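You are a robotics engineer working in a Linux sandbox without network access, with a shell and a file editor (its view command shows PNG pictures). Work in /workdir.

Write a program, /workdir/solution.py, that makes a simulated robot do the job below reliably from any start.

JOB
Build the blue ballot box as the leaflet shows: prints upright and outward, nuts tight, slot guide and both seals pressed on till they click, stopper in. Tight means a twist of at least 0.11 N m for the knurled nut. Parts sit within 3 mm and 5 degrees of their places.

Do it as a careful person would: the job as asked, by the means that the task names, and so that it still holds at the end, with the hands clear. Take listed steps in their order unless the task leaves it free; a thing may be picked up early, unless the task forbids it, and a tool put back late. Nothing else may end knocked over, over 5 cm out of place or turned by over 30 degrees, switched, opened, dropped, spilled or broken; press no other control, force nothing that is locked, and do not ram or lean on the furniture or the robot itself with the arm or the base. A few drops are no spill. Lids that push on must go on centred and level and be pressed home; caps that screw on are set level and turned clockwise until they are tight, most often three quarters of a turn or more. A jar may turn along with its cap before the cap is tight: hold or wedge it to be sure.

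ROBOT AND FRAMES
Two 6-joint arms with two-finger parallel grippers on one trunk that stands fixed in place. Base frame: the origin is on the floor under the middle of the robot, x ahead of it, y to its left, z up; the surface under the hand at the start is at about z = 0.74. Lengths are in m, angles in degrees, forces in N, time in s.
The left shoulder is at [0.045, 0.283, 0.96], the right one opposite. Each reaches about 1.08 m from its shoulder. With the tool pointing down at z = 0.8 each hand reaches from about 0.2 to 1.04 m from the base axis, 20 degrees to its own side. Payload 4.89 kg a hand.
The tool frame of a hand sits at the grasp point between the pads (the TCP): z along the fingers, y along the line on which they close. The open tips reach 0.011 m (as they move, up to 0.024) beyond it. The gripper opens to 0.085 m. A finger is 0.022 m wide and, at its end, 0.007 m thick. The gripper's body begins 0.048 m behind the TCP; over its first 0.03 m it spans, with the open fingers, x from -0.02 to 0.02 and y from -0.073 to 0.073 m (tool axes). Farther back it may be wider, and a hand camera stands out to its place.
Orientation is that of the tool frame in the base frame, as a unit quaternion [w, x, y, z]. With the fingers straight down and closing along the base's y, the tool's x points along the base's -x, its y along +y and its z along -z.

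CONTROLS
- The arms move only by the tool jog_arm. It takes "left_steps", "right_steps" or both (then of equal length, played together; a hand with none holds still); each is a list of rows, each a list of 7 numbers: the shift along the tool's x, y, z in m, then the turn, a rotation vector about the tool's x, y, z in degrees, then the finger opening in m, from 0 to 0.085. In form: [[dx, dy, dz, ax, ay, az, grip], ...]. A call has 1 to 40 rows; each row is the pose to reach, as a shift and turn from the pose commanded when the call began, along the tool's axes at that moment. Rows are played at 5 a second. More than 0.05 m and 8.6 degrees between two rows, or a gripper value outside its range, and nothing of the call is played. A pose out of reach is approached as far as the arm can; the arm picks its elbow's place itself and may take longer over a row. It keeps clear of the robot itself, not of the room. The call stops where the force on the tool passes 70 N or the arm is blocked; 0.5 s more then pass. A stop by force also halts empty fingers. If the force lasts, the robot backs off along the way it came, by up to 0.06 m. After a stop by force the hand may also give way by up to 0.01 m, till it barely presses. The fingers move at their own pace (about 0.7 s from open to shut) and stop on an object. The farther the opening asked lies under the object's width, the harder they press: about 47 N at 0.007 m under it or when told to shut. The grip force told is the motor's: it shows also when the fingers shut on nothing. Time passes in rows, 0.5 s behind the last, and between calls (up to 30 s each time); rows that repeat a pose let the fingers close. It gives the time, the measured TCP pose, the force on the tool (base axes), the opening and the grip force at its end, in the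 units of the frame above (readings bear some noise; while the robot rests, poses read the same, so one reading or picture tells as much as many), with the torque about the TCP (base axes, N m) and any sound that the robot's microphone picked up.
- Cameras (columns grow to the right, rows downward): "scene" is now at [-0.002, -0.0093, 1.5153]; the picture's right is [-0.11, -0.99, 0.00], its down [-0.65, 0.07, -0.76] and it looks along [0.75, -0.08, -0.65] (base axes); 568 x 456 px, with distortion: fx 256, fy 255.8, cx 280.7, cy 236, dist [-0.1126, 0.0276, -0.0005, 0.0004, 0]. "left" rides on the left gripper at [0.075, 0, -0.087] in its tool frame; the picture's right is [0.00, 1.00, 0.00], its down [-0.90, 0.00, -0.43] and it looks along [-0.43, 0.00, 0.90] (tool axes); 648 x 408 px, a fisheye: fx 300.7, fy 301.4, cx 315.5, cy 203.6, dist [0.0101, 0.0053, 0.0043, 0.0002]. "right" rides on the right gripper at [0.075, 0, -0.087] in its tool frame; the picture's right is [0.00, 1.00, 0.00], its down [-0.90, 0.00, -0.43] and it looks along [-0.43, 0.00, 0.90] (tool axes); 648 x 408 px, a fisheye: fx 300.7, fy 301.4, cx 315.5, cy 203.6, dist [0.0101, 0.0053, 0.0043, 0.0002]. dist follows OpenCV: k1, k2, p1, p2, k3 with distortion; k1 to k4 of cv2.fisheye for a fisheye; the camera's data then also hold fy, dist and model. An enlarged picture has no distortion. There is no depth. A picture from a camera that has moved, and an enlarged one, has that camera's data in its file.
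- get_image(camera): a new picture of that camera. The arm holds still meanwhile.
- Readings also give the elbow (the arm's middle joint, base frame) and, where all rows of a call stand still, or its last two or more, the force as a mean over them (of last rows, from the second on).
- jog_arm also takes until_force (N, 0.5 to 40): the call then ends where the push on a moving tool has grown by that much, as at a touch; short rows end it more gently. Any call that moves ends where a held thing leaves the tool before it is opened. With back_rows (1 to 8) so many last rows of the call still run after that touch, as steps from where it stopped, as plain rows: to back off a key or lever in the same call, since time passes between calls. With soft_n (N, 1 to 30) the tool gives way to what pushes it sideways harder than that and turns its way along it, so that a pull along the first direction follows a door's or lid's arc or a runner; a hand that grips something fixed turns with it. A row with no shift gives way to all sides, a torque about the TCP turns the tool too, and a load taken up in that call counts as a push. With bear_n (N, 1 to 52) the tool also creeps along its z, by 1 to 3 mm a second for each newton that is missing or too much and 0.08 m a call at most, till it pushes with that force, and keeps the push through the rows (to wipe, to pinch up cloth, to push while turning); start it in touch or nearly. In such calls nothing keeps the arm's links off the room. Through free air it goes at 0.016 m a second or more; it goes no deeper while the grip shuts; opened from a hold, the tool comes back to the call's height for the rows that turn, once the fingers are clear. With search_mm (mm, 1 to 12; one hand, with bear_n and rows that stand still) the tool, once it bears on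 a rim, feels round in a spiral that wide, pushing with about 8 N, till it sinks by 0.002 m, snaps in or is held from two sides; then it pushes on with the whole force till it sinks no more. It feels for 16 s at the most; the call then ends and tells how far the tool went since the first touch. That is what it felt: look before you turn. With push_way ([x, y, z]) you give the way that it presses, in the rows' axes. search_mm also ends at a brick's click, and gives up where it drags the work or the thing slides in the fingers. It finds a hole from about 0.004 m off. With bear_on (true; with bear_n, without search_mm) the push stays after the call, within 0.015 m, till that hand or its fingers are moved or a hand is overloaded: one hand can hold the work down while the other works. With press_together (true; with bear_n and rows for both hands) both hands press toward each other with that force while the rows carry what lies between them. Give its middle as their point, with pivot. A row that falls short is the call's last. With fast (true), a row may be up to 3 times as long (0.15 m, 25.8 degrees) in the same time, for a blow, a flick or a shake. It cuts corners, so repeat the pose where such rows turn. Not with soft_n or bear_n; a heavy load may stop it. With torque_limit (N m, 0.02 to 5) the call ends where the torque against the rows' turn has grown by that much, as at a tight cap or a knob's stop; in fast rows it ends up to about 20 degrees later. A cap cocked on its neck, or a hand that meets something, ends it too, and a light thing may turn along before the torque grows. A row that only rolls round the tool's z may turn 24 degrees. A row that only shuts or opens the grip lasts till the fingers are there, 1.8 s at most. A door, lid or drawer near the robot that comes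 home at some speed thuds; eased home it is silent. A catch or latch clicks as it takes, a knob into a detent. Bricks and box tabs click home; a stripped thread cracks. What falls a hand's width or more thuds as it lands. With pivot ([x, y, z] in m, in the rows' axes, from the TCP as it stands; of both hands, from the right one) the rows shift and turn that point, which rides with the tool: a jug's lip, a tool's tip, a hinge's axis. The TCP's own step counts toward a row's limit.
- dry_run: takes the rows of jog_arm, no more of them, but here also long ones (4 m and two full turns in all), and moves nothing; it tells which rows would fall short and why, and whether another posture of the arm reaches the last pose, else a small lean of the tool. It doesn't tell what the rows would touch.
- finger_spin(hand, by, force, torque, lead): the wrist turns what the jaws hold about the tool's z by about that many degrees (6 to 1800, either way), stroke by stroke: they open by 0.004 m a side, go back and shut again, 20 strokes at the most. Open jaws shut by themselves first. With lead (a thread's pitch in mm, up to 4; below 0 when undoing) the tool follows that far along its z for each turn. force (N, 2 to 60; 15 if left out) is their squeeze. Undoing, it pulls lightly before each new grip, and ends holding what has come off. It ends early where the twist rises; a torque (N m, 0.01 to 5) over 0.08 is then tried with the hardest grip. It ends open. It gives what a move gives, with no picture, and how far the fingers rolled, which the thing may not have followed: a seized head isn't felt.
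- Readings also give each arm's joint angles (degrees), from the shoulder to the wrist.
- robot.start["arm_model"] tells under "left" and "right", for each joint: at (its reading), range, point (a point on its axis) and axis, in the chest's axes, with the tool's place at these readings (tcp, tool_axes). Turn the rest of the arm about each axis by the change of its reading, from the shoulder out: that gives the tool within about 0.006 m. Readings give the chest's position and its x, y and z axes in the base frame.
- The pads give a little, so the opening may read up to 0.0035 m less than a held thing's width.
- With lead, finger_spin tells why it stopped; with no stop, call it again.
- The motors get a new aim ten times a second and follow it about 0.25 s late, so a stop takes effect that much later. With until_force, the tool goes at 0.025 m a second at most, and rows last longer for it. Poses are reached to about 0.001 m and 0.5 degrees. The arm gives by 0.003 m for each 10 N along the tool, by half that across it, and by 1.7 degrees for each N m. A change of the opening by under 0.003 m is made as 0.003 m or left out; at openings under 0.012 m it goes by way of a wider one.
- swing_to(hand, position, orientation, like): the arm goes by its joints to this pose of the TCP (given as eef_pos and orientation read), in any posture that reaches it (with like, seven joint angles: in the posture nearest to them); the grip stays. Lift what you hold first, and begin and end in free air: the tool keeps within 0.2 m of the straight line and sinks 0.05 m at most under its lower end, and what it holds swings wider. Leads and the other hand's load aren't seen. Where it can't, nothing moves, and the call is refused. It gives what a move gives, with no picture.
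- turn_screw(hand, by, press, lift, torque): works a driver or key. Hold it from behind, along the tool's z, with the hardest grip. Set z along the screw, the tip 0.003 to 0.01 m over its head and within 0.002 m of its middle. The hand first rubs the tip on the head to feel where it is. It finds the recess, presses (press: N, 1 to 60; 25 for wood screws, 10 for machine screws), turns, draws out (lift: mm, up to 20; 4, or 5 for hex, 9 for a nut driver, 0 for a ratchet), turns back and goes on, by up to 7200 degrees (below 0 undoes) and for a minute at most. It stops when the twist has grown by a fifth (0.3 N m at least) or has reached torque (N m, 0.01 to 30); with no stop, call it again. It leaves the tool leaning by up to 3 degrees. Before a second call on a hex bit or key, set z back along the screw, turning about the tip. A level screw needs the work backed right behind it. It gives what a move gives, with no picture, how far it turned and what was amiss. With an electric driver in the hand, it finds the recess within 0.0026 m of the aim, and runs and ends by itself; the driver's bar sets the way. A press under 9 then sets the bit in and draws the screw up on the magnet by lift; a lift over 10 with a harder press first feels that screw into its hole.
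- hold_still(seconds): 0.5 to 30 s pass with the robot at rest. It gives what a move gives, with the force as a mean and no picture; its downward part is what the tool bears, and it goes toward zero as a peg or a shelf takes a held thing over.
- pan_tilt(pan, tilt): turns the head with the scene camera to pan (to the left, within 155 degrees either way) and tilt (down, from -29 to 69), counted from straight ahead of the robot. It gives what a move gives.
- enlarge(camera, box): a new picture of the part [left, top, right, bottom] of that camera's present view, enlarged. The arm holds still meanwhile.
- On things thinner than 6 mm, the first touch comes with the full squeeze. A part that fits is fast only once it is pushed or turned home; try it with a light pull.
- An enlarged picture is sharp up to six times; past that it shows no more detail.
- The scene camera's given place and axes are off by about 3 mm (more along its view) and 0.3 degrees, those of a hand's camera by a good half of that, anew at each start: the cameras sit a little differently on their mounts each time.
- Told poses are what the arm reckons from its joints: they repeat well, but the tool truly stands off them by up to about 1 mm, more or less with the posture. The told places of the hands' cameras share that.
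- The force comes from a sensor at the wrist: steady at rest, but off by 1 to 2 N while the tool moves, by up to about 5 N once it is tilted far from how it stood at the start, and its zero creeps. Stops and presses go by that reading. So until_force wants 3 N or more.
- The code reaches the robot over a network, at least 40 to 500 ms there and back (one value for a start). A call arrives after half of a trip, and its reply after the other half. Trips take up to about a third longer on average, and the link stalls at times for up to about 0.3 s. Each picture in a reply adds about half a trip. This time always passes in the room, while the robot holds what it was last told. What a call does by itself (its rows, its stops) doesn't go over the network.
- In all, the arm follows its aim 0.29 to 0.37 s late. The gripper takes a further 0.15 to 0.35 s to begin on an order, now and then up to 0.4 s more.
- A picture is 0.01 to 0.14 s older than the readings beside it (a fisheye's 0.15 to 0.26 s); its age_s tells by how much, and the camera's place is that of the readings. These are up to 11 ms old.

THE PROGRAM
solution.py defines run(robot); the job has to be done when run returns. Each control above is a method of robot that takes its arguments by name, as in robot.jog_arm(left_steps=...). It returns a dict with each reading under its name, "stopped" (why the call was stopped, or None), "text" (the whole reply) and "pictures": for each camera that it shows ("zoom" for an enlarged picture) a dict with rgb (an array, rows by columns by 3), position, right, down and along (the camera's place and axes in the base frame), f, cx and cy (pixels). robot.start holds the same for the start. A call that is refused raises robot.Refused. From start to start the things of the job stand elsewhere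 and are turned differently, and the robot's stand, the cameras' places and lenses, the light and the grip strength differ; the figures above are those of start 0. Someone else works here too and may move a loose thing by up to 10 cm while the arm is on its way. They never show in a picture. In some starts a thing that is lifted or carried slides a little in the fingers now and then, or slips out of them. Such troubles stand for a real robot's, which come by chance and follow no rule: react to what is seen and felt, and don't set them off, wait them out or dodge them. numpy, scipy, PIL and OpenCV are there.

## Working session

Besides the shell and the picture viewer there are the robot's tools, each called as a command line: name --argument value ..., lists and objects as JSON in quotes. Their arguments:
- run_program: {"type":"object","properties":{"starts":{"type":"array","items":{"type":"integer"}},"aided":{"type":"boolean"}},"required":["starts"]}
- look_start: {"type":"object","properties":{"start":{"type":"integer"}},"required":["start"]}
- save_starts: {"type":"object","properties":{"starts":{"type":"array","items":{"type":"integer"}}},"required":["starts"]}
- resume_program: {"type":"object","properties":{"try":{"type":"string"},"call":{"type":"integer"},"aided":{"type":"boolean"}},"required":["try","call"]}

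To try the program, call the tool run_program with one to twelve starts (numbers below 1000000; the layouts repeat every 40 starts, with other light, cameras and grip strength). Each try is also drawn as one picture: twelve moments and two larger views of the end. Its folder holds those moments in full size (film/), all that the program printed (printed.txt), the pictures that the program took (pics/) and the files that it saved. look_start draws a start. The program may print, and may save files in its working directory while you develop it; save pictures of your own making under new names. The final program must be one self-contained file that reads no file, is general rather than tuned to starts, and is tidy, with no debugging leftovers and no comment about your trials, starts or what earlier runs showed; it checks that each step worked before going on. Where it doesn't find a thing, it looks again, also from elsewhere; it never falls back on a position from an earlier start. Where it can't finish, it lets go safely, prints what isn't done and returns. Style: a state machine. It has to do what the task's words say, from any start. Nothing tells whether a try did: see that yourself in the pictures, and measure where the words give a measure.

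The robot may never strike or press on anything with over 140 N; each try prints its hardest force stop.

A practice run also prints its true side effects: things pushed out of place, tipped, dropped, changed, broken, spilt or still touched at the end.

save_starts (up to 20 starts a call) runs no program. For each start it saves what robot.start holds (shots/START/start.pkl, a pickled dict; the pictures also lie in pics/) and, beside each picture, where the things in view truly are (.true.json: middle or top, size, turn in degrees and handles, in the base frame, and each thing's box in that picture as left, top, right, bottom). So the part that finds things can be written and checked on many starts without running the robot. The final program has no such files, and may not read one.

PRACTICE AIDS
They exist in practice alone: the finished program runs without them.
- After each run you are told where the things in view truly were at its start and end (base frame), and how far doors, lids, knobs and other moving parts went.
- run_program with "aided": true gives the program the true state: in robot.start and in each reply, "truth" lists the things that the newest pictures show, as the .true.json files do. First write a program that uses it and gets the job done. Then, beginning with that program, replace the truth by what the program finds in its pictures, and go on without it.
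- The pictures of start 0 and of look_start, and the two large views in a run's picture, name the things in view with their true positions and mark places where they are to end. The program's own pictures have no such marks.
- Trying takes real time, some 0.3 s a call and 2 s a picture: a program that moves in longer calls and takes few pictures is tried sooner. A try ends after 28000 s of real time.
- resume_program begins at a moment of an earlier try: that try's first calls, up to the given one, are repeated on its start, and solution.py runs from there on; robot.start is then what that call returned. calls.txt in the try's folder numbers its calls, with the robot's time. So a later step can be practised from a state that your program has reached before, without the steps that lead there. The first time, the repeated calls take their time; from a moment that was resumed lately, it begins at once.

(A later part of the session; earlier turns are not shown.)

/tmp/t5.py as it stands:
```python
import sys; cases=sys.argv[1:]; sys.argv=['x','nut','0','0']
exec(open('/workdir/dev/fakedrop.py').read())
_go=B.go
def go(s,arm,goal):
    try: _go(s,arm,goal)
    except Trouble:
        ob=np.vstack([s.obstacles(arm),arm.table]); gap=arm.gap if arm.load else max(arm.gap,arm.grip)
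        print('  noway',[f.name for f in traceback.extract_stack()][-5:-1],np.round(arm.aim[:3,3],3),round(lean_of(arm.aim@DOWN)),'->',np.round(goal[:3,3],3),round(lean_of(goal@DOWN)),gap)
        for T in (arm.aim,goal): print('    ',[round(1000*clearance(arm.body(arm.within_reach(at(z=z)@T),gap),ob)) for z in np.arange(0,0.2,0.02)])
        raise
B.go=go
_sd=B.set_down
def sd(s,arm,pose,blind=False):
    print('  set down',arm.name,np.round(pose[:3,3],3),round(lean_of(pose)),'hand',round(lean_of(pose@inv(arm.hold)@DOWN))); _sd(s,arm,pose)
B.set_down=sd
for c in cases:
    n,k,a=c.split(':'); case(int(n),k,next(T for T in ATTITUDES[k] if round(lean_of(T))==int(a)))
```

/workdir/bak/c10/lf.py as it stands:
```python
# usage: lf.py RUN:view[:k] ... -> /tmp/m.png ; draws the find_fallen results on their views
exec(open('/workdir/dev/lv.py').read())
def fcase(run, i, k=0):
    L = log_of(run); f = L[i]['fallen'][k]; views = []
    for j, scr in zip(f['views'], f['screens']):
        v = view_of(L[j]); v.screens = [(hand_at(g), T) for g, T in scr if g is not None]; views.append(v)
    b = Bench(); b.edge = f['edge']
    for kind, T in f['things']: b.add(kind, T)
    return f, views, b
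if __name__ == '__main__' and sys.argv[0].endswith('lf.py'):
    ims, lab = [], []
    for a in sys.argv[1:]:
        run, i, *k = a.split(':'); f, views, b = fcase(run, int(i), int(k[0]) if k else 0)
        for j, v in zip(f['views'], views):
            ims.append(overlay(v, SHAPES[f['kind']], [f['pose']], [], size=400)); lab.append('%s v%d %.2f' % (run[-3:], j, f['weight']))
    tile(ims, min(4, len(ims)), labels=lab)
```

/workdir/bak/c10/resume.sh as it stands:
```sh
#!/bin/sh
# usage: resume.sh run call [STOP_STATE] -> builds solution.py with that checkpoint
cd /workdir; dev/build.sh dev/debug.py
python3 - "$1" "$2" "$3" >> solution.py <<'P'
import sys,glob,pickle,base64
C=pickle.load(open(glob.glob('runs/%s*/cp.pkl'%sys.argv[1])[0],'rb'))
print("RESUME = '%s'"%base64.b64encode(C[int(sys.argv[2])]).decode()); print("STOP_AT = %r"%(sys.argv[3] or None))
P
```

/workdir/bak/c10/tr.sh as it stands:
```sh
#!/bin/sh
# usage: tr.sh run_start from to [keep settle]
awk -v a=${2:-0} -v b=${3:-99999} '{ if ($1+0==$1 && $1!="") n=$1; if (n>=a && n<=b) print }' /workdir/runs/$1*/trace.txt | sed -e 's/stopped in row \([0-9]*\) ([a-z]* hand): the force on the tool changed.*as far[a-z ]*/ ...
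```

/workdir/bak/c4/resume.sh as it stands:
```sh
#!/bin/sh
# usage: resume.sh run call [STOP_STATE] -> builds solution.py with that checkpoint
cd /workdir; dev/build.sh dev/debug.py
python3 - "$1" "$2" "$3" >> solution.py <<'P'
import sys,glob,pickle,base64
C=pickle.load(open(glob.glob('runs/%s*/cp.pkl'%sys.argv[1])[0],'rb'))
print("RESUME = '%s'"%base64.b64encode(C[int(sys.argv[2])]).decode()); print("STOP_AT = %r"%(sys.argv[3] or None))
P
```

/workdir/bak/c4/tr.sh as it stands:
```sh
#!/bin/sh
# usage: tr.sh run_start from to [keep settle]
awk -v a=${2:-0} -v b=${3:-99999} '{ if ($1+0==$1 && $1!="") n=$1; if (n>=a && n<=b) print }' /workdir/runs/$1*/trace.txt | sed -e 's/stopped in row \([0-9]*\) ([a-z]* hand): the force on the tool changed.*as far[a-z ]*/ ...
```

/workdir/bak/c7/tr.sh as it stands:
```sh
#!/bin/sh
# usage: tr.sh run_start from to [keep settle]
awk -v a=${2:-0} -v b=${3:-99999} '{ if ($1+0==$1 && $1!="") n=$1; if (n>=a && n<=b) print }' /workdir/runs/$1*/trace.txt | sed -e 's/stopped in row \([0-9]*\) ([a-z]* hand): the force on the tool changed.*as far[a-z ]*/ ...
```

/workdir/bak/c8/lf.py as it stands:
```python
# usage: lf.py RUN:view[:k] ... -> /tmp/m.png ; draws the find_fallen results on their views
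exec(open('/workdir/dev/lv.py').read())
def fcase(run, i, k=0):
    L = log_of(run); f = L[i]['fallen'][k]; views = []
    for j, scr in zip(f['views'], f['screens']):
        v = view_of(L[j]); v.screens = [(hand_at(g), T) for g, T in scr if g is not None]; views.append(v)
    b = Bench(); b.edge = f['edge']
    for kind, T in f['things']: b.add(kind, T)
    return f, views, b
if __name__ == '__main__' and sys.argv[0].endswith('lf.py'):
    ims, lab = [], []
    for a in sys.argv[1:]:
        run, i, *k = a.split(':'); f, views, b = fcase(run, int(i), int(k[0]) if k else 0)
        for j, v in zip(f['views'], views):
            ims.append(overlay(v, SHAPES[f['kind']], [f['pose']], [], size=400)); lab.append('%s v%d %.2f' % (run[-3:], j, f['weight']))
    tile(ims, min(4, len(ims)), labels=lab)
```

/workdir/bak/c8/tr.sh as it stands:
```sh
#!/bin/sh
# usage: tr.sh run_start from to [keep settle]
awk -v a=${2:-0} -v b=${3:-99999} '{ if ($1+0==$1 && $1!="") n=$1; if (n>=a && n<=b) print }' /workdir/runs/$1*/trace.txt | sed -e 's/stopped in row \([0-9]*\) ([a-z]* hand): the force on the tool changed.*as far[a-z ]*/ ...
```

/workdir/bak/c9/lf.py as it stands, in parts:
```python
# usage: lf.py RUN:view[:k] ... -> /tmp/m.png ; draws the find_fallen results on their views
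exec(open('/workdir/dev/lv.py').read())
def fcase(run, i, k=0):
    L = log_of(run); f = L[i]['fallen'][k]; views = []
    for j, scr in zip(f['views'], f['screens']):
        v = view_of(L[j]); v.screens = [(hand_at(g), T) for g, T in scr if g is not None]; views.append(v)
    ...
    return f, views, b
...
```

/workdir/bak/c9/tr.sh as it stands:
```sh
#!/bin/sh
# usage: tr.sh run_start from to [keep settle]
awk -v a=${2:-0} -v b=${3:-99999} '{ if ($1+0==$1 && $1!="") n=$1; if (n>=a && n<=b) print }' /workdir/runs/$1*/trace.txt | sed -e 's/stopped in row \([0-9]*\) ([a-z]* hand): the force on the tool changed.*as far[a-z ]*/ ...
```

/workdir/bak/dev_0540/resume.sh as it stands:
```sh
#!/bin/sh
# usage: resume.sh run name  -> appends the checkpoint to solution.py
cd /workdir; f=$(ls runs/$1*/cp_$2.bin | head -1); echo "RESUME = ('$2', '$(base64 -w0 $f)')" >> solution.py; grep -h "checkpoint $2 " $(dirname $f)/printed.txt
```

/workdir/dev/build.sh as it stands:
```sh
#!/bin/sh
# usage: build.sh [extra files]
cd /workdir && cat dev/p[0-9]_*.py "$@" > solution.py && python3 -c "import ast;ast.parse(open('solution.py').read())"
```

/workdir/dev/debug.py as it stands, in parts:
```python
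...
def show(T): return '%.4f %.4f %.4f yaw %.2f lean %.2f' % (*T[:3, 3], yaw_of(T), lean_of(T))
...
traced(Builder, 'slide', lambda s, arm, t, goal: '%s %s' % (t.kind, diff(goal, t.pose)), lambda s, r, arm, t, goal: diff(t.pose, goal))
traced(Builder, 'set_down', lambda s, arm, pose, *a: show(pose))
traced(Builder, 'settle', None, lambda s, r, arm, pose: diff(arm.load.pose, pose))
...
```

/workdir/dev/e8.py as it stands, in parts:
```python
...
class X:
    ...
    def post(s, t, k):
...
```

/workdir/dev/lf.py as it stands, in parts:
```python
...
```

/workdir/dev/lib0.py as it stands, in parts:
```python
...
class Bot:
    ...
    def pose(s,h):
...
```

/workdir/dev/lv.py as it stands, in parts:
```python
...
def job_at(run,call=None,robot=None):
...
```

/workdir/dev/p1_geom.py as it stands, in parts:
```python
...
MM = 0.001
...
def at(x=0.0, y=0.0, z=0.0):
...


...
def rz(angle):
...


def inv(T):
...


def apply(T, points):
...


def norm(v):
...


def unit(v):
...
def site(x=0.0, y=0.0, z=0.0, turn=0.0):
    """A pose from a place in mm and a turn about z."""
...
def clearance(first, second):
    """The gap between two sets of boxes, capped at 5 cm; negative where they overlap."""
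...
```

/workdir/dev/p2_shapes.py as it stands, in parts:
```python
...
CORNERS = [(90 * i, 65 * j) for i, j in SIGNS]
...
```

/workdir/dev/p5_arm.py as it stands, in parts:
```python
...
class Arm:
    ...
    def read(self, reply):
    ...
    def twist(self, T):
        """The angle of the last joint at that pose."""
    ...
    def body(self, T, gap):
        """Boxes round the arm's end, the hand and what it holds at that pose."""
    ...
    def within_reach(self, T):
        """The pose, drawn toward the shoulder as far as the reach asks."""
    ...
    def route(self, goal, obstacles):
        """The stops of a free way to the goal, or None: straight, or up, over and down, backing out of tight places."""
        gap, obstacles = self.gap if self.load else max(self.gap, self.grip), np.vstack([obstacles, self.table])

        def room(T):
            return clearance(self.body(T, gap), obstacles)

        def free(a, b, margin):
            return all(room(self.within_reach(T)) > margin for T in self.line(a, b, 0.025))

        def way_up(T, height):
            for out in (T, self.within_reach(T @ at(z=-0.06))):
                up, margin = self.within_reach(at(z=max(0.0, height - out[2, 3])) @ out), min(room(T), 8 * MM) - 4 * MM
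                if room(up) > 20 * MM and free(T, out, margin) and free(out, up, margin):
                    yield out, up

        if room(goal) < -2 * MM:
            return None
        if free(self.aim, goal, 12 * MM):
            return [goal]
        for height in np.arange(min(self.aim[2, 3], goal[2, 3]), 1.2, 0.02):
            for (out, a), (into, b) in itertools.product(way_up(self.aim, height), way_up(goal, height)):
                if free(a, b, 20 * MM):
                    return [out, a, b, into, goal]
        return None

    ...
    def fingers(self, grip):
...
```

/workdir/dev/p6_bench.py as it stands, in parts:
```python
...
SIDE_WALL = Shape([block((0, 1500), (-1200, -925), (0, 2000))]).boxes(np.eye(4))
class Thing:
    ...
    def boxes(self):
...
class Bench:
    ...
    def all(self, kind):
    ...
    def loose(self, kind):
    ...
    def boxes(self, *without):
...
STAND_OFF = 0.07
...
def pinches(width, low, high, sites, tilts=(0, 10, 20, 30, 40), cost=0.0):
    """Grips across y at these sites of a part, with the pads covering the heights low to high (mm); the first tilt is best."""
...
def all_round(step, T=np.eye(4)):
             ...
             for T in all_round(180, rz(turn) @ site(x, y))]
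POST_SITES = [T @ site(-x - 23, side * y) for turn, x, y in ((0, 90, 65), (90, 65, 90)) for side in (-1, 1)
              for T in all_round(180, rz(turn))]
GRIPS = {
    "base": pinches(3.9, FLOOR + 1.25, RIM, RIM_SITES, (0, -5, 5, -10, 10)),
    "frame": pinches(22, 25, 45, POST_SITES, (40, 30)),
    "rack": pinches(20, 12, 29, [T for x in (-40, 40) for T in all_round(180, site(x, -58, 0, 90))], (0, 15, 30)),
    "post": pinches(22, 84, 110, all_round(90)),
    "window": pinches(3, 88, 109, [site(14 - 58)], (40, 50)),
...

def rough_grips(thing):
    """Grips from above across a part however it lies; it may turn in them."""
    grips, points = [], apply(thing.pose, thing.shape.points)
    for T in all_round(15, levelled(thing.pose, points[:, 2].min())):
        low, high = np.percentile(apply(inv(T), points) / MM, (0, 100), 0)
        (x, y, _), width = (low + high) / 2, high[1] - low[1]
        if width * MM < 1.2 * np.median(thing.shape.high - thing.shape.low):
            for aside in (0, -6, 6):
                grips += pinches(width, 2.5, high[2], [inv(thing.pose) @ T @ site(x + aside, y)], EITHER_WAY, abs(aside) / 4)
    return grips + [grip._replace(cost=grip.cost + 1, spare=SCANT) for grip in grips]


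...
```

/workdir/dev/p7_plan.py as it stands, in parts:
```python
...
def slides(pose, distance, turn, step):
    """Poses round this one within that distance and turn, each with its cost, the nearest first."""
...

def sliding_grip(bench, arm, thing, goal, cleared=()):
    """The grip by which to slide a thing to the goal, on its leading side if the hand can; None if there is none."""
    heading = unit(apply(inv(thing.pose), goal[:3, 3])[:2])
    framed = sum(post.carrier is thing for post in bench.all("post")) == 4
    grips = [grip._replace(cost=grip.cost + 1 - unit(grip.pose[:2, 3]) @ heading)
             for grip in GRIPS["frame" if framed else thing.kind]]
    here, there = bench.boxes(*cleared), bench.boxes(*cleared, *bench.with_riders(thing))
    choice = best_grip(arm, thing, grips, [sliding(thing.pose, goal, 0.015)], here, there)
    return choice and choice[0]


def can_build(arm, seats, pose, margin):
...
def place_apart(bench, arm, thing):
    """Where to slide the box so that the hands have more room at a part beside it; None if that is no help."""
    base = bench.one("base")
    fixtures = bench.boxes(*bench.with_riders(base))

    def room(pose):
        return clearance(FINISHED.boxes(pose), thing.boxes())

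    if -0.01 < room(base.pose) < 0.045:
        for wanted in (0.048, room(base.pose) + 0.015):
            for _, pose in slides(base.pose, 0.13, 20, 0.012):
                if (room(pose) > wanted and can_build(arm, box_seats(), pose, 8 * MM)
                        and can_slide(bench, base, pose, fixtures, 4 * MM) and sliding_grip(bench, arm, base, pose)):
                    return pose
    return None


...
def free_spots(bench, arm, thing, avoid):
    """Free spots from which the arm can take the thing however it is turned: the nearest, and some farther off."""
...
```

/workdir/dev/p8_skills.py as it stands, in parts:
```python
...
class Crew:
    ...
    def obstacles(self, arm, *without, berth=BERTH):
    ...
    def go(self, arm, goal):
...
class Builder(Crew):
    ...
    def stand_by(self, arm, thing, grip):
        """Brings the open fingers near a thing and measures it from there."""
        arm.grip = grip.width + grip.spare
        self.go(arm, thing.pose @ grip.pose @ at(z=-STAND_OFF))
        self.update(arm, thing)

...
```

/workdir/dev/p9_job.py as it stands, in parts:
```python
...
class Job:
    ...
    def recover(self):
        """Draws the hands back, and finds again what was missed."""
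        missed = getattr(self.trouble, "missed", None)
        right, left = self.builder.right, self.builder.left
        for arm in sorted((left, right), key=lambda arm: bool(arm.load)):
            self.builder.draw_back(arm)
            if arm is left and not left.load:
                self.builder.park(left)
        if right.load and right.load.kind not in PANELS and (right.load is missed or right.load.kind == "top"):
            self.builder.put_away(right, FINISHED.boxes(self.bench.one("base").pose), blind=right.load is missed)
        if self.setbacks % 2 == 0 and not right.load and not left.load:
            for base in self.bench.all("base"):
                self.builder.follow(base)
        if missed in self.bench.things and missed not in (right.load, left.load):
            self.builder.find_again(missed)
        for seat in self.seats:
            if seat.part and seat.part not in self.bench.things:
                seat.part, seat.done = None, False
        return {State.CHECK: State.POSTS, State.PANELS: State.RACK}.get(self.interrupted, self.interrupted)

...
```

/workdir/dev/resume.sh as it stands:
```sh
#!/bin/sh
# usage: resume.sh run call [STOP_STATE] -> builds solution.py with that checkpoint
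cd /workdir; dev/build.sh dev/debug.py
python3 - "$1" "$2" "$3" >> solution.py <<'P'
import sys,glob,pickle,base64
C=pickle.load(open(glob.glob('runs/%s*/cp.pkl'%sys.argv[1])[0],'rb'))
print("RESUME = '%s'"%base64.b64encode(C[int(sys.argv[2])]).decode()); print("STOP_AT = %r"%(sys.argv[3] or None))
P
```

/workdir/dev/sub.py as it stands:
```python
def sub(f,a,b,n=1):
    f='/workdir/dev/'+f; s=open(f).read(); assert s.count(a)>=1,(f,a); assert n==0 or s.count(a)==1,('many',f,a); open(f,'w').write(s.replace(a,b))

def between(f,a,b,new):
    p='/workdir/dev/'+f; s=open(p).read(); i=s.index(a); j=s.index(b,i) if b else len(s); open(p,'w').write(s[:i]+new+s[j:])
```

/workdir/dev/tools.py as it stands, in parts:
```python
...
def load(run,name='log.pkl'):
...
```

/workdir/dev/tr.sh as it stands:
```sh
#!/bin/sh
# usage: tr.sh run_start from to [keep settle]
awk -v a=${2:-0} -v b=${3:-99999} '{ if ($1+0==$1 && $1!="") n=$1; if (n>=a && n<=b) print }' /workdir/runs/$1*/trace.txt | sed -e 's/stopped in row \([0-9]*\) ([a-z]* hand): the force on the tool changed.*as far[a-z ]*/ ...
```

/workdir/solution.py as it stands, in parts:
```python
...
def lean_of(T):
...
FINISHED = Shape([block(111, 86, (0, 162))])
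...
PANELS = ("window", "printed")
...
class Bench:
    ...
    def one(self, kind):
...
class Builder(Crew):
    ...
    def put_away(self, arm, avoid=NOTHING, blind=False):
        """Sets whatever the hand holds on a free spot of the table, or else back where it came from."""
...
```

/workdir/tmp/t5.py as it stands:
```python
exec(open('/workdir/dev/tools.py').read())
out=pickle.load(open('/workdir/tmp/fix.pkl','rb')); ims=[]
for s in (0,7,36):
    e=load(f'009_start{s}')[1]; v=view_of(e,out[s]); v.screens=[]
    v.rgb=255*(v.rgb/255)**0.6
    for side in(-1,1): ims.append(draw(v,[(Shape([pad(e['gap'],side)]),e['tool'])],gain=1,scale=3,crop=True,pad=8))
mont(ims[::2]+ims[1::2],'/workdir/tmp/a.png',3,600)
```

View /tmp/m.png

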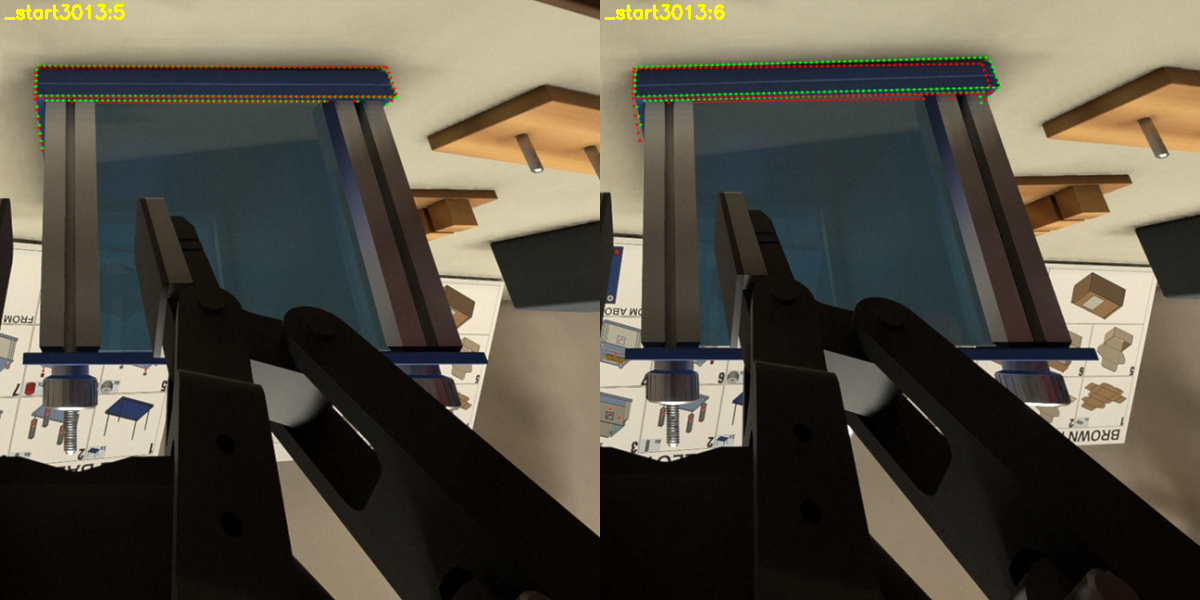

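```bash
cd /workdir; export OMP_NUM_THREADS=1; cat > /tmp/s.py <<'E'
exec(open('/workdir/dev/sub.py').read())
sub('debug.py','lambda s, arm, pose, *a: show(pose))','lambda s, arm, pose, *a, **k: show(pose))')
between('p7_plan.py','''def sliding_grip(''','''    here, there = bench.boxes(*cleared)''','''def sliding_grip(bench, arm, thing, goal, cleared=()):
    """The grip by which to slide a thing to the goal, on its leading side if the hand can; None if there is none.

    Once the posts stand, the box is drawn by the post that leads straight ahead, so that this isn't twisted.
    """
    move = apply(inv(thing.pose), goal[:3, 3])[:2]
    grips = [grip._replace(cost=grip.cost + 1 - unit(grip.pose[:2, 3]) @ unit(move)) for grip in GRIPS[thing.kind]]
    if sum(post.carrier is thing for post in bench.all("post")) == 4:
        ahead = [corner for corner in CORNERS if norm(move - norm(move) * unit(np.array(corner))) < 8 * MM]
        grips = [grip for corner in ahead for grip in corner_grips(*corner)]
''')
sub('p6_bench.py','''POST_SITES = [T @ site(-x - 23, side * y) for turn, x, y in ((0, 90, 65), (90, 65, 90)) for side in (-1, 1)
              for T in all_round(180, rz(turn))]
''','')
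sub('p6_bench.py','''    "frame": pinches(22, 25, 45, POST_SITES, (40, 30)),
''','')
sub('p6_bench.py','''def rough_grips(''','''def corner_grips(x, y):
    """Grips on the box, low on the outer edges of its post at that corner."""
    return pinches(22, 25, 45, [site(x, y, 0, turn) @ site(-23) for turn in (180 * (x > 0), -90 * np.sign(y))], (40, 30))


def rough_grips(''')
sub('p7_plan.py','slides(base.pose, 0.13, 20, 0.012)','slides(base.pose, 0.15, 0, 0.008)')
E
python3 /tmp/s.py; dev/build.sh; (timeout 550 python3 /tmp/t5.py 14:nut:180 17:nut:180 20:nut:90 21:nut:180 8:stopper:102 > /tmp/a.txt 2>&1 &  timeout 550 python3 /tmp/t5.py 4:nut:0 5:nut:59 7:nut:59 8:nut:90 9:nut:90 11:nut:180 > /tmp/b.txt 2>&1; wait); cat /tmp/a.txt /tmp/b.txt | grep -v "set down"
```

```text
14 nut 180 [-21 146   0] x 0.90 y -0.07 ok cpu 41 SLIDE:base(-56,64,0) base40 nut30 ASIDE:nut nut45 ASIDE:nut
17 nut 180 [-45 148   0] x 0.90 y -0.11 ok cpu 99 SLIDE:base(-16,-8,0) base40 SLIDE:base(-24,24,0) base40 nut30 ASIDE:nut nut45 ASIDE:nut
20 nut 90 [-139   35    0] x 0.87 y -0.17 ok cpu 52 SLIDE:base(-16,0,0) base40 nut20 ASIDE:nut nut45 ASIDE:nut
21 nut 180 [121 147   0] x 0.92 y -0.20 ok cpu 78 SLIDE:base(-40,32,0) base40 ASIDE:nut nut30 ASIDE:nut nut45 ASIDE:nut
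8 stopper 102 [ 14 151   0] x 0.89 y -0.21 FAIL no hand can get at the stopper cpu 11 SLIDE:base(-40,-40,0) base40
4 nut 0 [ 71 120   0] x 0.91 y -0.21 FAIL no hand can get at the nut cpu 40 SLIDE:base(-16,-16,0) base40
5 nut 59 [ 72 153   0] x 0.92 y -0.25 ok cpu 90 SLIDE:base(-16,-16,0) base40 SLIDE:base(-24,24,0) base40 ASIDE:nut
7 nut 59 [-35 147   0] x 0.93 y -0.16 ok cpu 54 SLIDE:base(-32,-48,0) base40 ASIDE:nut
8 nut 90 [-138  139    0] x 0.90 y -0.06 ok cpu 23 SLIDE:base(-40,-40,0) base40 ASIDE:nut nut30 ASIDE:nut
9 nut 90 [  35 -150    0] x 0.90 y -0.17 ok cpu 54 SLIDE:base(-32,-16,0) base40 nut15 ASIDE:nut nut30 ASIDE:nut nut20
11 nut 180 [  30 -152    0] x 0.95 y -0.20 ok cpu 38 SLIDE:base(-32,40,0) base40 nut30 ASIDE:nut nut30 ASIDE:nut
```

```bash
cd /workdir; export OMP_NUM_THREADS=1; python3 - <<'E'
exec(open('/workdir/dev/sub.py').read())
sub('p9_job.py','''        if right.load and right.load.kind not in PANELS and (right.load is missed or right.load.kind == "top"):
            self.builder.put_away(right, FINISHED.boxes(self.bench.one("base").pose), blind=right.load is missed)
''','''        for arm in (right, left):
            if (load := arm.load) and load.kind not in PANELS:
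                if arm is left or load is missed or load.kind == "top" or self.setbacks > 2 or lean_of(load.pose) > 45:
                    self.builder.put_away(arm, FINISHED.boxes(self.bench.one("base").pose), blind=load is missed)
''')
sub('p9_job.py','"""Draws the hands back, and finds again what was missed."""','"""Draws the hands back, sets down what is better taken anew, and finds again what was missed."""')
E
dev/resume.sh 036_start3013 436 GUIDE; cat >> solution.py <<'E'
_righting, _removal, _place_apart, SLID = righting, removal, place_apart, []
def righting(*a): return _righting(*a) if len(SLID) > 1 else None
def removal(*a):
    if SLID: SLID.append(1); return _removal(*a)
def place_apart(*a): SLID.append(1); return _place_apart(*a)
E
```

```text
(no output)
```

resume_program --try "036_start3013" --call 436

```text
start 3013: the program ran to its end; ended at 1453 s after 53 calls; force stops 0; side effects: none; picture: runs/038_start3013/film.png
truly, at the start (base frame, m): ballot box base middle [0.838, -0.249, 0.816], turned -178.0 degrees; corner post middle [0.707, 0.08, 0.805], turned -89.0 degrees; corner post middle [0.707, 0.024, 0.805], turned -89.0 degrees; corner post middle [0.708, -0.032, 0.805], turned -89.0 degrees; corner post middle [0.709, -0.088, 0.805], turned -89.0 degrees; window panel middle [0.832, -0.038, 0.803], turned -76.0 degrees; window panel middle [0.867, -0.029, 0.803], turned -76.0 degrees; printed panel middle [0.902, -0.02, 0.803], turned -76.0 degrees; printed panel middle [0.937, -0.011, 0.803], turned -76.0 degrees; ballot box top plate middle [0.926, -0.574, 0.76], turned -96.0 degrees; slot stopper middle [0.728, -0.562, 0.754], turned 107.0 degrees; slot guide middle [0.794, -0.51, 0.749], turned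 -85.0 degrees; knurled nut middle [0.703, -0.704, 0.747], turned 56.0 degrees; red seal middle [0.71, -0.471, 0.748], turned -85.0 degrees; knurled nut middle [0.954, -0.397, 0.747], turned -97.0 degrees; red seal middle [0.762, -0.396, 0.748], turned 2.0 degrees
truly, at the end (base frame, m): ballot box base middle [0.798, -0.269, 0.816], turned -164.0 degrees; corner post middle [0.903, -0.307, 0.805], turned -74.0 degrees; corner post middle [0.694, -0.232, 0.805], turned -75.0 degrees; corner post middle [0.73, -0.357, 0.805], turned -73.0 degrees; corner post middle [0.867, -0.182, 0.805], turned -74.0 degrees; window panel middle [0.886, -0.244, 0.805], turned -74.0 degrees; window panel middle [0.711, -0.294, 0.805], turned 106.0 degrees; printed panel middle [0.817, -0.332, 0.805], turned 16.0 degrees; printed panel middle [0.781, -0.206, 0.805], turned -164.0 degrees; ballot box top plate middle [0.799, -0.269, 0.88], turned 17.0 degrees; slot stopper middle [0.728, -0.562, 0.754], turned 107.0 degrees; slot guide middle [0.794, -0.51, 0.749], turned -85.0 degrees; knurled nut middle [0.73, -0.357, 0.871], turned 72.0 degrees; red seal middle [0.856, -0.72, 0.748], turned 86.0 degrees; knurled nut middle [0.903, -0.307, 0.871], turned -89.0 degrees; knurled nut middle [0.867, -0.182, 0.871], turned -96.0 degrees
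SEALS: the right hand has no free way
SEALS: the right hand has no free way
SEALS: the right hand has no free way
SEALS: the right hand has no free way
SEALS: the right hand has no free way
SEALS: the right hand has no free way
SEALS: the right hand has no free way
SEALS: the right hand has no free way
Not done: 2 x seal, 1 x guide, 1 x stopper
 489 1452.7 end wall 525 cpu 319
```

```bash
cd /workdir; dev/tr.sh 038_start3013 448 600 | grep -v -E "inspect|fallen" | cut -c1-150
```

```text
 449 1229.6 hunt -> 0.8313 -0.1474 0.7579 yaw -180.00 lean 178.74
 449 1229.6 == SEALS wall 105 cpu 69
 449 1229.6 put_aside seal 0.8313 -0.1474 0.7579 yaw -180.00 lean 178.74
 449 1229.6 slide base [-16. -24. 0.] [0. 0. 0.]
 449 1229.6 stand_by right base at 0.8139 -0.2497 0.7400 yaw 16.62 lean 0.00 tilt 40 spare 14
 451 1242.5 see v5 base [0.74, 0.72] [-0. -0.9 -0.4] [0. -0.1 -0.6]
 453 1250.6 pinch -> gap 0.0220
 457 1256.9 see v6 base [0.65, 0.65] [-0.4 0. -0.1] [-0. -0.1 -0.4]
 457 1256.9 slide -> [0.1 4.2 0. ] [0. 0. -0.3]
 464 1275.8 put_aside seal 0.8317 -0.1474 0.7576 yaw 180.00 lean 179.97
 464 1275.8 stand_by right seal at 0.8317 -0.1474 0.7576 yaw 180.00 lean 179.97 tilt 30 spare 14
 466 1294.3 see v10 seal [0.71, 0.71] [0.7 -0.6 -0.4] [-0.5 0. -0. ]
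 468 1301.2 pinch -> gap 0.0161
 469 1303.1 set_down 0.8553 -0.7200 0.7611 yaw -135.00 lean 179.97
 473 1318.7 ! right row 11 (right hand): touch [0.1 -1.3 -0.2] z 0.7708 gap 0.0152
 482 1336.1 put_aside seal 0.8548 -0.7206 0.7580 yaw -135.00 lean 179.69
 482 1336.1 stand_by right seal at 0.8548 -0.7206 0.7580 yaw -135.00 lean 179.69 tilt 30 spare 14
 482 1336.1 TROUBLE the right hand has no free way | go < stand_by < lift < put_aside < fetch < fit < fit_next < step
 482 1336.1 == RECOVER wall 246 cpu 106
 482 1336.1 == SEALS wall 246 cpu 106
 482 1336.1 put_aside seal 0.8548 -0.7206 0.7580 yaw -135.00 lean 179.69
 482 1336.1 stand_by right seal at 0.8548 -0.7206 0.7580 yaw -135.00 lean 179.69 tilt 30 spare 14
 482 1336.1 TROUBLE the right hand has no free way | go < stand_by < lift < put_aside < fetch < fit < fit_next < step
 482 1336.1 == RECOVER wall 252 cpu 112
 484 1356.5 == SEALS wall 322 cpu 169
 484 1356.5 put_aside seal 0.8548 -0.7206 0.7580 yaw -135.00 lean 179.69
 484 1356.5 stand_by right seal at 0.8548 -0.7206 0.7580 yaw -135.00 lean 179.69 tilt 30 spare 14
 484 1356.5 TROUBLE the right hand has no free way | go < stand_by < lift < put_aside < fetch < fit < fit_next < step
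 484 1356.5 == RECOVER wall 329 cpu 175
 484 1356.5 == SEALS wall 329 cpu 175
 484 1356.5 put_aside seal 0.8548 -0.7206 0.7580 yaw -135.00 lean 179.69
 484 1356.5 stand_by right seal at 0.8548 -0.7206 0.7580 yaw -135.00 lean 179.69 tilt 30 spare 14
 484 1356.5 TROUBLE the right hand has no free way | go < stand_by < lift < put_aside < fetch < fit < fit_next < step
 484 1356.5 == RECOVER wall 335 cpu 182
 486 1387.8 == SEALS wall 407 cpu 239
 486 1387.8 put_aside seal 0.8548 -0.7206 0.7580 yaw -135.00 lean 179.69
 486 1387.8 stand_by right seal at 0.8548 -0.7206 0.7580 yaw -135.00 lean 179.69 tilt 30 spare 14
 486 1387.8 TROUBLE the right hand has no free way | go < stand_by < lift < put_aside < fetch < fit < fit_next < step
 486 1387.8 == RECOVER wall 413 cpu 245
 486 1387.8 == SEALS wall 413 cpu 245
 486 1387.8 put_aside seal 0.8548 -0.7206 0.7580 yaw -135.00 lean 179.69
 486 1387.8 stand_by right seal at 0.8548 -0.7206 0.7580 yaw -135.00 lean 179.69 tilt 30 spare 14
 486 1387.8 TROUBLE the right hand has no free way | go < stand_by < lift < put_aside < fetch < fit < fit_next < step
 486 1387.8 == RECOVER wall 420 cpu 251
 488 1419.2 == SEALS wall 494 cpu 307
 488 1419.2 put_aside seal 0.8548 -0.7206 0.7580 yaw -135.00 lean 179.69
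 488 1419.2 stand_by right seal at 0.8548 -0.7206 0.7580 yaw -135.00 lean 179.69 tilt 30 spare 14
 488 1419.2 TROUBLE the right hand has no free way | go < stand_by < lift < put_aside < fetch < fit < fit_next < step
 488 1419.2 == RECOVER wall 500 cpu 313
 488 1419.2 == SEALS wall 500 cpu 313
 488 1419.2 put_aside seal 0.8548 -0.7206 0.7580 yaw -135.00 lean 179.69
 488 1419.2 stand_by right seal at 0.8548 -0.7206 0.7580 yaw -135.00 lean 179.69 tilt 30 spare 14
 488 1419.2 TROUBLE the right hand has no free way | go < stand_by < lift < put_aside < fetch < fit < fit_next < step
 488 1419.2 == GIVE_UP wall 507 cpu 319
 489 1452.7 end wall 525 cpu 319
```

```bash
cd /workdir; export OMP_NUM_THREADS=1; cat > /tmp/t1.py <<'E'
import sys; sys.argv=['x']; exec(open('/workdir/dev/lf.py').read())
import time
job=job_at('038_start3013',482); B=job.builder; b=job.bench; arm=B.right
thing=[t for t in b.loose('seal') if lean_of(t.pose)>20][0]
spots=free_spots(b,B.right,thing,FINISHED.boxes(b.one('base').pose))
grip,way=righting(arm,thing,spots,b.boxes(thing))
goal=thing.pose@grip.pose@at(z=-STAND_OFF); arm.grip=grip.width+grip.spare
ob=np.vstack([B.obstacles(arm),arm.table]); gap=max(arm.gap,arm.grip)
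print(np.round(arm.aim,2),arm.twist(arm.aim),'\n',np.round(goal,2),arm.twist(goal),gap)
for T in (arm.aim,goal): print('    ',[round(1000*clearance(arm.body(arm.within_reach(at(z=z)@T),gap),ob)) for z in np.arange(0,0.3,0.02)],[round(1000*clearance(arm.body(arm.within_reach(at(z=z)@T),gap),SIDE_WALL)) for z in np.arange(0,0.3,0.02)])
E
python3 /tmp/t1.py
```

```text
[[-0.75  0.5   0.43  0.82]
 [ 0.43  0.87 -0.25 -0.7 ]
 [-0.5   0.   -0.87  0.85]
 [ 0.    0.    0.    1.  ]] -0.34524895232907077 
 [[-0.75 -0.5   0.44  0.81]
 [-0.44  0.87  0.25 -0.74]
 [-0.5  -0.   -0.87  0.83]
 [ 0.    0.    0.    1.  ]] 68.09039281843017 0.0851
     [50, 50, 50, 50, 50, 50, 50, 50, 50, 50, 50, 50, 50, 50, 50] [50, 50, 50, 50, 50, 50, 50, 50, 50, 50, 50, 50, 50, 50, 50]
     [10, 10, 10, 11, 11, 12, 12, 13, 14, 14, 14, 14, 14, 14, 14] [10, 10, 10, 11, 11, 12, 12, 13, 14, 14, 14, 14, 14, 14, 14]
```

```bash
cd /workdir; export OMP_NUM_THREADS=1; python3 - <<'E'
exec(open('/workdir/dev/sub.py').read())
sub('p5_arm.py','''        def way_up(T, height):
            for out in (T, self.within_reach(T @ at(z=-0.06))):
                up, margin = self.within_reach(at(z=max(0.0, height - out[2, 3])) @ out), min(room(T), 8 * MM) - 4 * MM
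                if room(up) > 20 * MM and free(T, out, margin) and free(out, up, margin):
''','''        def way_up(T, height, margin):
            for out in (T, self.within_reach(T @ at(z=-0.06))):
                up, least = self.within_reach(at(z=max(0.0, height - out[2, 3])) @ out), min(room(T), 8 * MM) - 4 * MM
                if room(up) > margin and free(T, out, least) and free(out, up, least):
''')
sub('p5_arm.py','''        for height in np.arange(min(self.aim[2, 3], goal[2, 3]), 1.2, 0.02):
            for (out, a), (into, b) in itertools.product(way_up(self.aim, height), way_up(goal, height)):
                if free(a, b, 20 * MM):
''','''        levels = [(height, 20 * MM) for height in np.arange(min(self.aim[2, 3], goal[2, 3]), 1.2, 0.02)]
        for height, margin in levels + [(1.05, 3 * MM), (0.9, 3 * MM)]:
            for (out, a), (into, b) in itertools.product(way_up(self.aim, height, margin), way_up(goal, height, margin)):
                if free(a, b, margin):
''')
sub('p8_skills.py','''        arm.grip = grip.width + grip.spare
        self.go(arm, thing.pose @ grip.pose @ at(z=-STAND_OFF))
''','''        arm.fingers(grip.width + grip.spare)
        self.go(arm, thing.pose @ grip.pose @ at(z=-STAND_OFF))
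''')
E
dev/resume.sh 038_start3013 449 GUIDE
```

```text
(no output)
```

resume_program --try "038_start3013" --call 449

```text
start 3013: the program ran to its end; ended at 1525 s after 121 calls; force stops 0; side effects: none; picture: runs/039_start3013/film.png
truly, at the start (base frame, m): ballot box base middle [0.838, -0.249, 0.816], turned -178.0 degrees; corner post middle [0.707, 0.08, 0.805], turned -89.0 degrees; corner post middle [0.707, 0.024, 0.805], turned -89.0 degrees; corner post middle [0.708, -0.032, 0.805], turned -89.0 degrees; corner post middle [0.709, -0.088, 0.805], turned -89.0 degrees; window panel middle [0.832, -0.038, 0.803], turned -76.0 degrees; window panel middle [0.867, -0.029, 0.803], turned -76.0 degrees; printed panel middle [0.902, -0.02, 0.803], turned -76.0 degrees; printed panel middle [0.937, -0.011, 0.803], turned -76.0 degrees; ballot box top plate middle [0.926, -0.574, 0.76], turned -96.0 degrees; slot stopper middle [0.728, -0.562, 0.754], turned 107.0 degrees; slot guide middle [0.794, -0.51, 0.749], turned -85.0 degrees; knurled nut middle [0.703, -0.704, 0.747], turned 56.0 degrees; red seal middle [0.71, -0.471, 0.748], turned -85.0 degrees; knurled nut middle [0.954, -0.397, 0.747], turned -97.0 degrees; red seal middle [0.762, -0.396, 0.748], turned 2.0 degrees
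truly, at the end (base frame, m): ballot box base middle [0.814, -0.25, 0.816], turned -164.0 degrees; corner post middle [0.709, -0.213, 0.805], turned -75.0 degrees; corner post middle [0.745, -0.338, 0.805], turned -73.0 degrees; corner post middle [0.882, -0.163, 0.805], turned -74.0 degrees; window panel middle [0.901, -0.225, 0.805], turned -74.0 degrees; window panel middle [0.726, -0.275, 0.805], turned 106.0 degrees; printed panel middle [0.832, -0.313, 0.805], turned 16.0 degrees; printed panel middle [0.796, -0.188, 0.805], turned -164.0 degrees; ballot box top plate middle [0.814, -0.25, 0.88], turned 17.0 degrees; slot stopper middle [0.715, -0.568, 0.749], turned 110.0 degrees; slot guide middle [0.794, -0.51, 0.749], turned -85.0 degrees; knurled nut middle [0.745, -0.338, 0.871], turned 72.0 degrees; red seal middle [0.882, -0.163, 0.89], turned 178.0 degrees; knurled nut middle [0.918, -0.288, 0.871], turned -89.0 degrees; red seal middle [0.745, -0.338, 0.89], turned -74.0 degrees; knurled nut middle [0.882, -0.163, 0.871], turned -96.0 degrees
 570 1524.7 end wall 366 cpu 46
```

```bash
cd /workdir; dev/tr.sh 039_start3013 448 600 | grep -v -E "inspect|fallen| see " | cut -c1-150; dev/resume.sh 036_start3022 296 SEALS
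```

```text
 449 0.0 == SEALS wall 33 cpu 0
 449 0.0 put_aside seal 0.8313 -0.1474 0.7579 yaw -180.00 lean 178.74
 449 0.0 stand_by right seal at 0.8313 -0.1474 0.7579 yaw -180.00 lean 178.74 tilt 30 spare 6
 454 1249.1 pinch -> gap 0.0147
 455 1251.0 set_down 0.7292 -0.6060 0.7520 yaw 135.00 lean 90.00
 461 1265.5 ! right row 4 (right hand): touch [-0.3 -1.4 2. ] z 0.7794 gap 0.0147
 470 1284.2 hunt seal [0.7292 -0.606 ]
 481 1312.7 hunt -> 0.7088 -0.6367 0.7578 yaw -180.00 lean 179.43
 481 1312.7 put_aside seal 0.7088 -0.6367 0.7578 yaw -180.00 lean 179.43
 481 1312.7 stand_by right seal at 0.7088 -0.6367 0.7578 yaw -180.00 lean 179.43 tilt 30 spare 14
 486 1334.2 pinch -> gap 0.0156
 487 1336.1 set_down 0.6892 -0.6340 0.7520 yaw -45.00 lean 90.00
 491 1346.3 ! right row 10 (right hand): touch [1.4 -2.2 -0.3] z 0.7614 gap 0.0156
 501 1369.1 put_aside seal 0.6874 -0.6349 0.7489 yaw -46.76 lean 89.96
 501 1369.1 stand_by right seal at 0.6874 -0.6349 0.7489 yaw -46.76 lean 89.96 tilt 29 spare 14
 506 1389.0 pinch -> gap 0.0156
 507 1390.8 set_down 0.6953 -0.3600 0.7400 yaw -1.76 lean 0.00
 511 1400.3 ! right row 10 (right hand): touch [0.6 -2.7 0.2] z 0.7628 gap 0.0156
 520 1419.1 stand_by right seal at 0.6950 -0.3609 0.7403 yaw -1.77 lean 1.41 tilt 19 spare 14
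 525 1435.0 pinch -> gap 0.0156
 537 1456.4 insert -> [0.3 0.5 -0.7] [-0.2 -0.3 -0. ]
 540 1460.3 press_home []
 543 1468.4 ! right row 14 (right hand): touch [-0.7 -1.6 0.1] z 0.9235 gap 0.0
 544 1471.2 ! right heard: snap [-5.2 -4.5 23.4] z 0.9220 gap 0.0
 546 1474.3 press_home -> ['heard: snap']
 546 1474.3 == SEALS wall 299 cpu 43
 546 1474.3 stand_by right seal at 0.7624 -0.3972 0.7399 yaw 89.99 lean 0.01 tilt 19 spare 14
 551 1487.6 pinch -> gap 0.0161
 561 1506.5 insert -> [0.9 -0.1 -0.7] [-0. -0.3 -0.5]
 564 1510.7 press_home []
 567 1518.8 ! right row 14 (right hand): touch [0.1 -1.4 0.4] z 0.9235 gap 0.0
 568 1521.6 ! right heard: snap [-5.6 -1.1 23.5] z 0.9222 gap 0.0
 570 1524.7 press_home -> ['heard: snap']
 570 1524.7 == SEALS wall 366 cpu 46
 570 1524.7 end wall 366 cpu 46
```

resume_program --try "036_start3022" --call 296

```text
start 3022: the program ran to its end; ended at 1505 s after 114 calls; force stops 0; side effects: none; picture: runs/040_start3022/film.png
truly, at the start (base frame, m): ballot box base middle [0.783, -0.104, 0.816], turned -97.0 degrees; corner post middle [0.651, 0.242, 0.805], turned -82.0 degrees; corner post middle [0.659, 0.186, 0.805], turned -82.0 degrees; corner post middle [0.666, 0.131, 0.805], turned -82.0 degrees; corner post middle [0.674, 0.075, 0.805], turned -82.0 degrees; window panel middle [0.797, 0.122, 0.803], turned -85.0 degrees; window panel middle [0.833, 0.125, 0.803], turned -85.0 degrees; printed panel middle [0.868, 0.128, 0.803], turned -85.0 degrees; printed panel middle [0.904, 0.131, 0.803], turned -85.0 degrees; ballot box top plate middle [0.915, -0.411, 0.76], turned -96.0 degrees; slot stopper middle [0.768, -0.614, 0.754], turned 145.0 degrees; slot guide middle [0.78, -0.31,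 0.749], turned -99.0 degrees; knurled nut middle [0.732, -0.381, 0.747], turned 5.0 degrees; red seal middle [0.648, -0.165, 0.748], turned 23.0 degrees; knurled nut middle [0.684, -0.569, 0.747], turned 91.0 degrees; red seal middle [0.731, -0.689, 0.748], turned -60.0 degrees
truly, at the end (base frame, m): ballot box base middle [0.769, -0.1, 0.816], turned -98.0 degrees; corner post middle [0.846, -0.019, 0.805], turned -97.0 degrees; corner post middle [0.692, -0.18, 0.805], turned -98.0 degrees; corner post middle [0.821, -0.198, 0.805], turned -98.0 degrees; corner post middle [0.717, -0.001, 0.805], turned -98.0 degrees; window panel middle [0.782, -0.01, 0.805], turned 172.0 degrees; window panel middle [0.757, -0.19, 0.805], turned 172.0 degrees; printed panel middle [0.834, -0.109, 0.805], turned 82.0 degrees; printed panel middle [0.704, -0.09, 0.805], turned -98.0 degrees; ballot box top plate middle [0.768, -0.099, 0.88], turned 82.0 degrees; slot stopper middle [0.768, -0.614, 0.754], turned 145.0 degrees; slot guide middle [0.786, -0.312, 0.749], turned -105.0 degrees; knurled nut middle [0.732, -0.381, 0.747], turned 5.0 degrees; red seal middle [0.648, -0.165, 0.748], turned 23.0 degrees; knurled nut middle [0.717, -0.002, 0.871], turned 103.0 degrees; red seal middle [0.731, -0.689, 0.748], turned -60.0 degrees
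NUTS: no hand can get at the nut
NUTS: no hand can get at the nut
NUTS: no hand can get at the nut
NUTS: no hand can get at the nut
NUTS: no hand can get at the nut
NUTS: no hand can get at the nut
NUTS: no hand can get at the nut
NUTS: no hand can get at the nut
Not done: 3 x nut, 2 x seal, 1 x guide, 1 x stopper
 410 1505.1 end wall 2083 cpu 670
```

```bash
cd /workdir; dev/tr.sh 040_start3022 296 700 | grep -v -E "inspect| see |torque" | cut -c1-150 | head -60
```

```text
 296 0.0 == RECOVER wall 924 cpu 0
 300 760.3 find_again nut
 300 760.3 hunt nut [0.6905 -0.2623]
 302 792.7 fallen nut ['v1'] hints 1 0.28 0.7743 -0.2697 0.7545 yaw 171.57 lean 74.20 cpu 19.5
 309 826.0 fallen nut ['v2', 'v3', 'v4'] hints 1 0.65 0.7645 -0.2670 0.7483 yaw 172.17 lean 90.05 cpu 6.8
 309 826.0 hunt -> 0.7645 -0.2670 0.7483 yaw 172.17 lean 90.05
 309 826.0 == NUTS wall 1051 cpu 83
 309 826.0 put_aside nut 0.7645 -0.2670 0.7483 yaw 172.17 lean 90.05
 309 826.0 slide base [0. 8. 0.] [0. 0. 0.]
 309 826.0 stand_by right base at 0.7680 -0.1032 0.7400 yaw 82.84 lean 0.00 tilt 40 spare 14
 314 858.6 pinch -> gap 0.0221
 318 863.8 slide -> [-1.8 -5.4 0. ] [0. 0. -0.3]
 324 877.9 fallen nut ['v7', 'v8', 'v9'] hints 1 0.55 0.7644 -0.2670 0.7485 yaw 171.58 lean 90.32 cpu 6.8
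 324 877.9 put_aside nut 0.7644 -0.2670 0.7485 yaw 171.58 lean 90.32
 324 877.9 slide base [0. 8. 0.] [0. 0. 0.]
 324 877.9 stand_by right base at 0.7663 -0.1006 0.7400 yaw 82.53 lean 0.00 tilt 40 spare 14
 329 910.4 pinch -> gap 0.0221
 333 915.6 slide -> [-1.3 -6.6 0. ] [0. 0. -0.2]
 339 929.7 fallen nut ['v12', 'v13', 'v14'] hints 1 0.55 0.7645 -0.2670 0.7481 yaw 171.50 lean 90.41 cpu 7.0
 339 929.7 put_aside nut 0.7645 -0.2670 0.7481 yaw 171.50 lean 90.41
 339 929.7 TROUBLE no hand can get at the nut | put_aside < fetch < fit < fit_next < step
 339 929.7 == RECOVER wall 1204 cpu 141
 341 953.0 find_again nut
 341 953.0 hunt nut [0.7645 -0.267 ]
 343 955.2 fallen nut ['v15'] hints 1 0.26 0.7605 -0.2663 0.7543 yaw 175.25 lean 98.51 cpu 26.7
 350 995.2 fallen nut ['v16', 'v17', 'v18'] hints 2 0.30 0.7644 -0.2671 0.7483 yaw -92.74 lean 90.00 cpu 8.2
 350 995.2 hunt -> 0.7644 -0.2671 0.7483 yaw -92.74 lean 90.00
 350 995.2 == NUTS wall 1278 cpu 178
 350 995.2 put_aside nut 0.7644 -0.2671 0.7483 yaw -92.74 lean 90.00
 350 995.2 TROUBLE no hand can get at the nut | put_aside < fetch < fit < fit_next < step
 350 995.2 == RECOVER wall 1292 cpu 191
 352 1020.0 find_again nut
 352 1020.0 hunt nut [0.7644 -0.2671]
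 354 1052.3 fallen nut ['v20'] hints 1 0.21 0.7601 -0.2668 0.7569 yaw -171.84 lean 94.91 cpu 27.3
 361 1093.4 fallen nut ['v21', 'v22', 'v23'] hints 2 0.36 0.7642 -0.2668 0.7479 yaw -116.05 lean 90.70 cpu 8.0
 361 1093.4 hunt -> 0.7642 -0.2668 0.7479 yaw -116.05 lean 90.70
 361 1093.4 == NUTS wall 1447 cpu 287
 361 1093.4 put_aside nut 0.7642 -0.2668 0.7479 yaw -116.05 lean 90.70
 361 1093.4 TROUBLE no hand can get at the nut | put_aside < fetch < fit < fit_next < step
 361 1093.4 == RECOVER wall 1461 cpu 300
 361 1093.4 find_again nut
 361 1093.4 hunt nut [0.7642 -0.2668]
 363 1117.7 fallen nut ['v24'] hints 1 0.21 0.7768 -0.2704 0.7506 yaw 176.17 lean 75.31 cpu 27.3
 369 1156.4 fallen nut ['v25', 'v26', 'v27'] hints 2 0.48 0.7642 -0.2670 0.7485 yaw -109.65 lean 90.48 cpu 8.4
 369 1156.4 hunt -> 0.7642 -0.2670 0.7485 yaw -109.65 lean 90.48
 369 1156.4 == NUTS wall 1537 cpu 338
 369 1156.4 put_aside nut 0.7642 -0.2670 0.7485 yaw -109.65 lean 90.48
 369 1156.4 TROUBLE no hand can get at the nut | put_aside < fetch < fit < fit_next < step
 369 1156.4 == RECOVER wall 1554 cpu 352
 371 1182.3 find_again nut
 371 1182.3 hunt nut [0.7642 -0.267 ]
 373 1214.8 fallen nut ['v29'] hints 1 0.23 0.7753 -0.2697 0.7503 yaw -6.19 lean 70.41 cpu 27.2
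 379 1253.4 fallen nut ['v30', 'v31', 'v32'] hints 2 0.48 0.7641 -0.2673 0.7489 yaw 173.55 lean 90.03 cpu 8.3
 379 1253.4 hunt -> 0.7641 -0.2673 0.7489 yaw 173.55 lean 90.03
 379 1253.4 == NUTS wall 1717 cpu 451
 379 1253.4 put_aside nut 0.7641 -0.2673 0.7489 yaw 173.55 lean 90.03
 379 1253.4 TROUBLE no hand can get at the nut | put_aside < fetch < fit < fit_next < step
 379 1253.4 == RECOVER wall 1732 cpu 466
 379 1253.4 find_again nut
 379 1253.4 hunt nut [0.7641 -0.2673]
```

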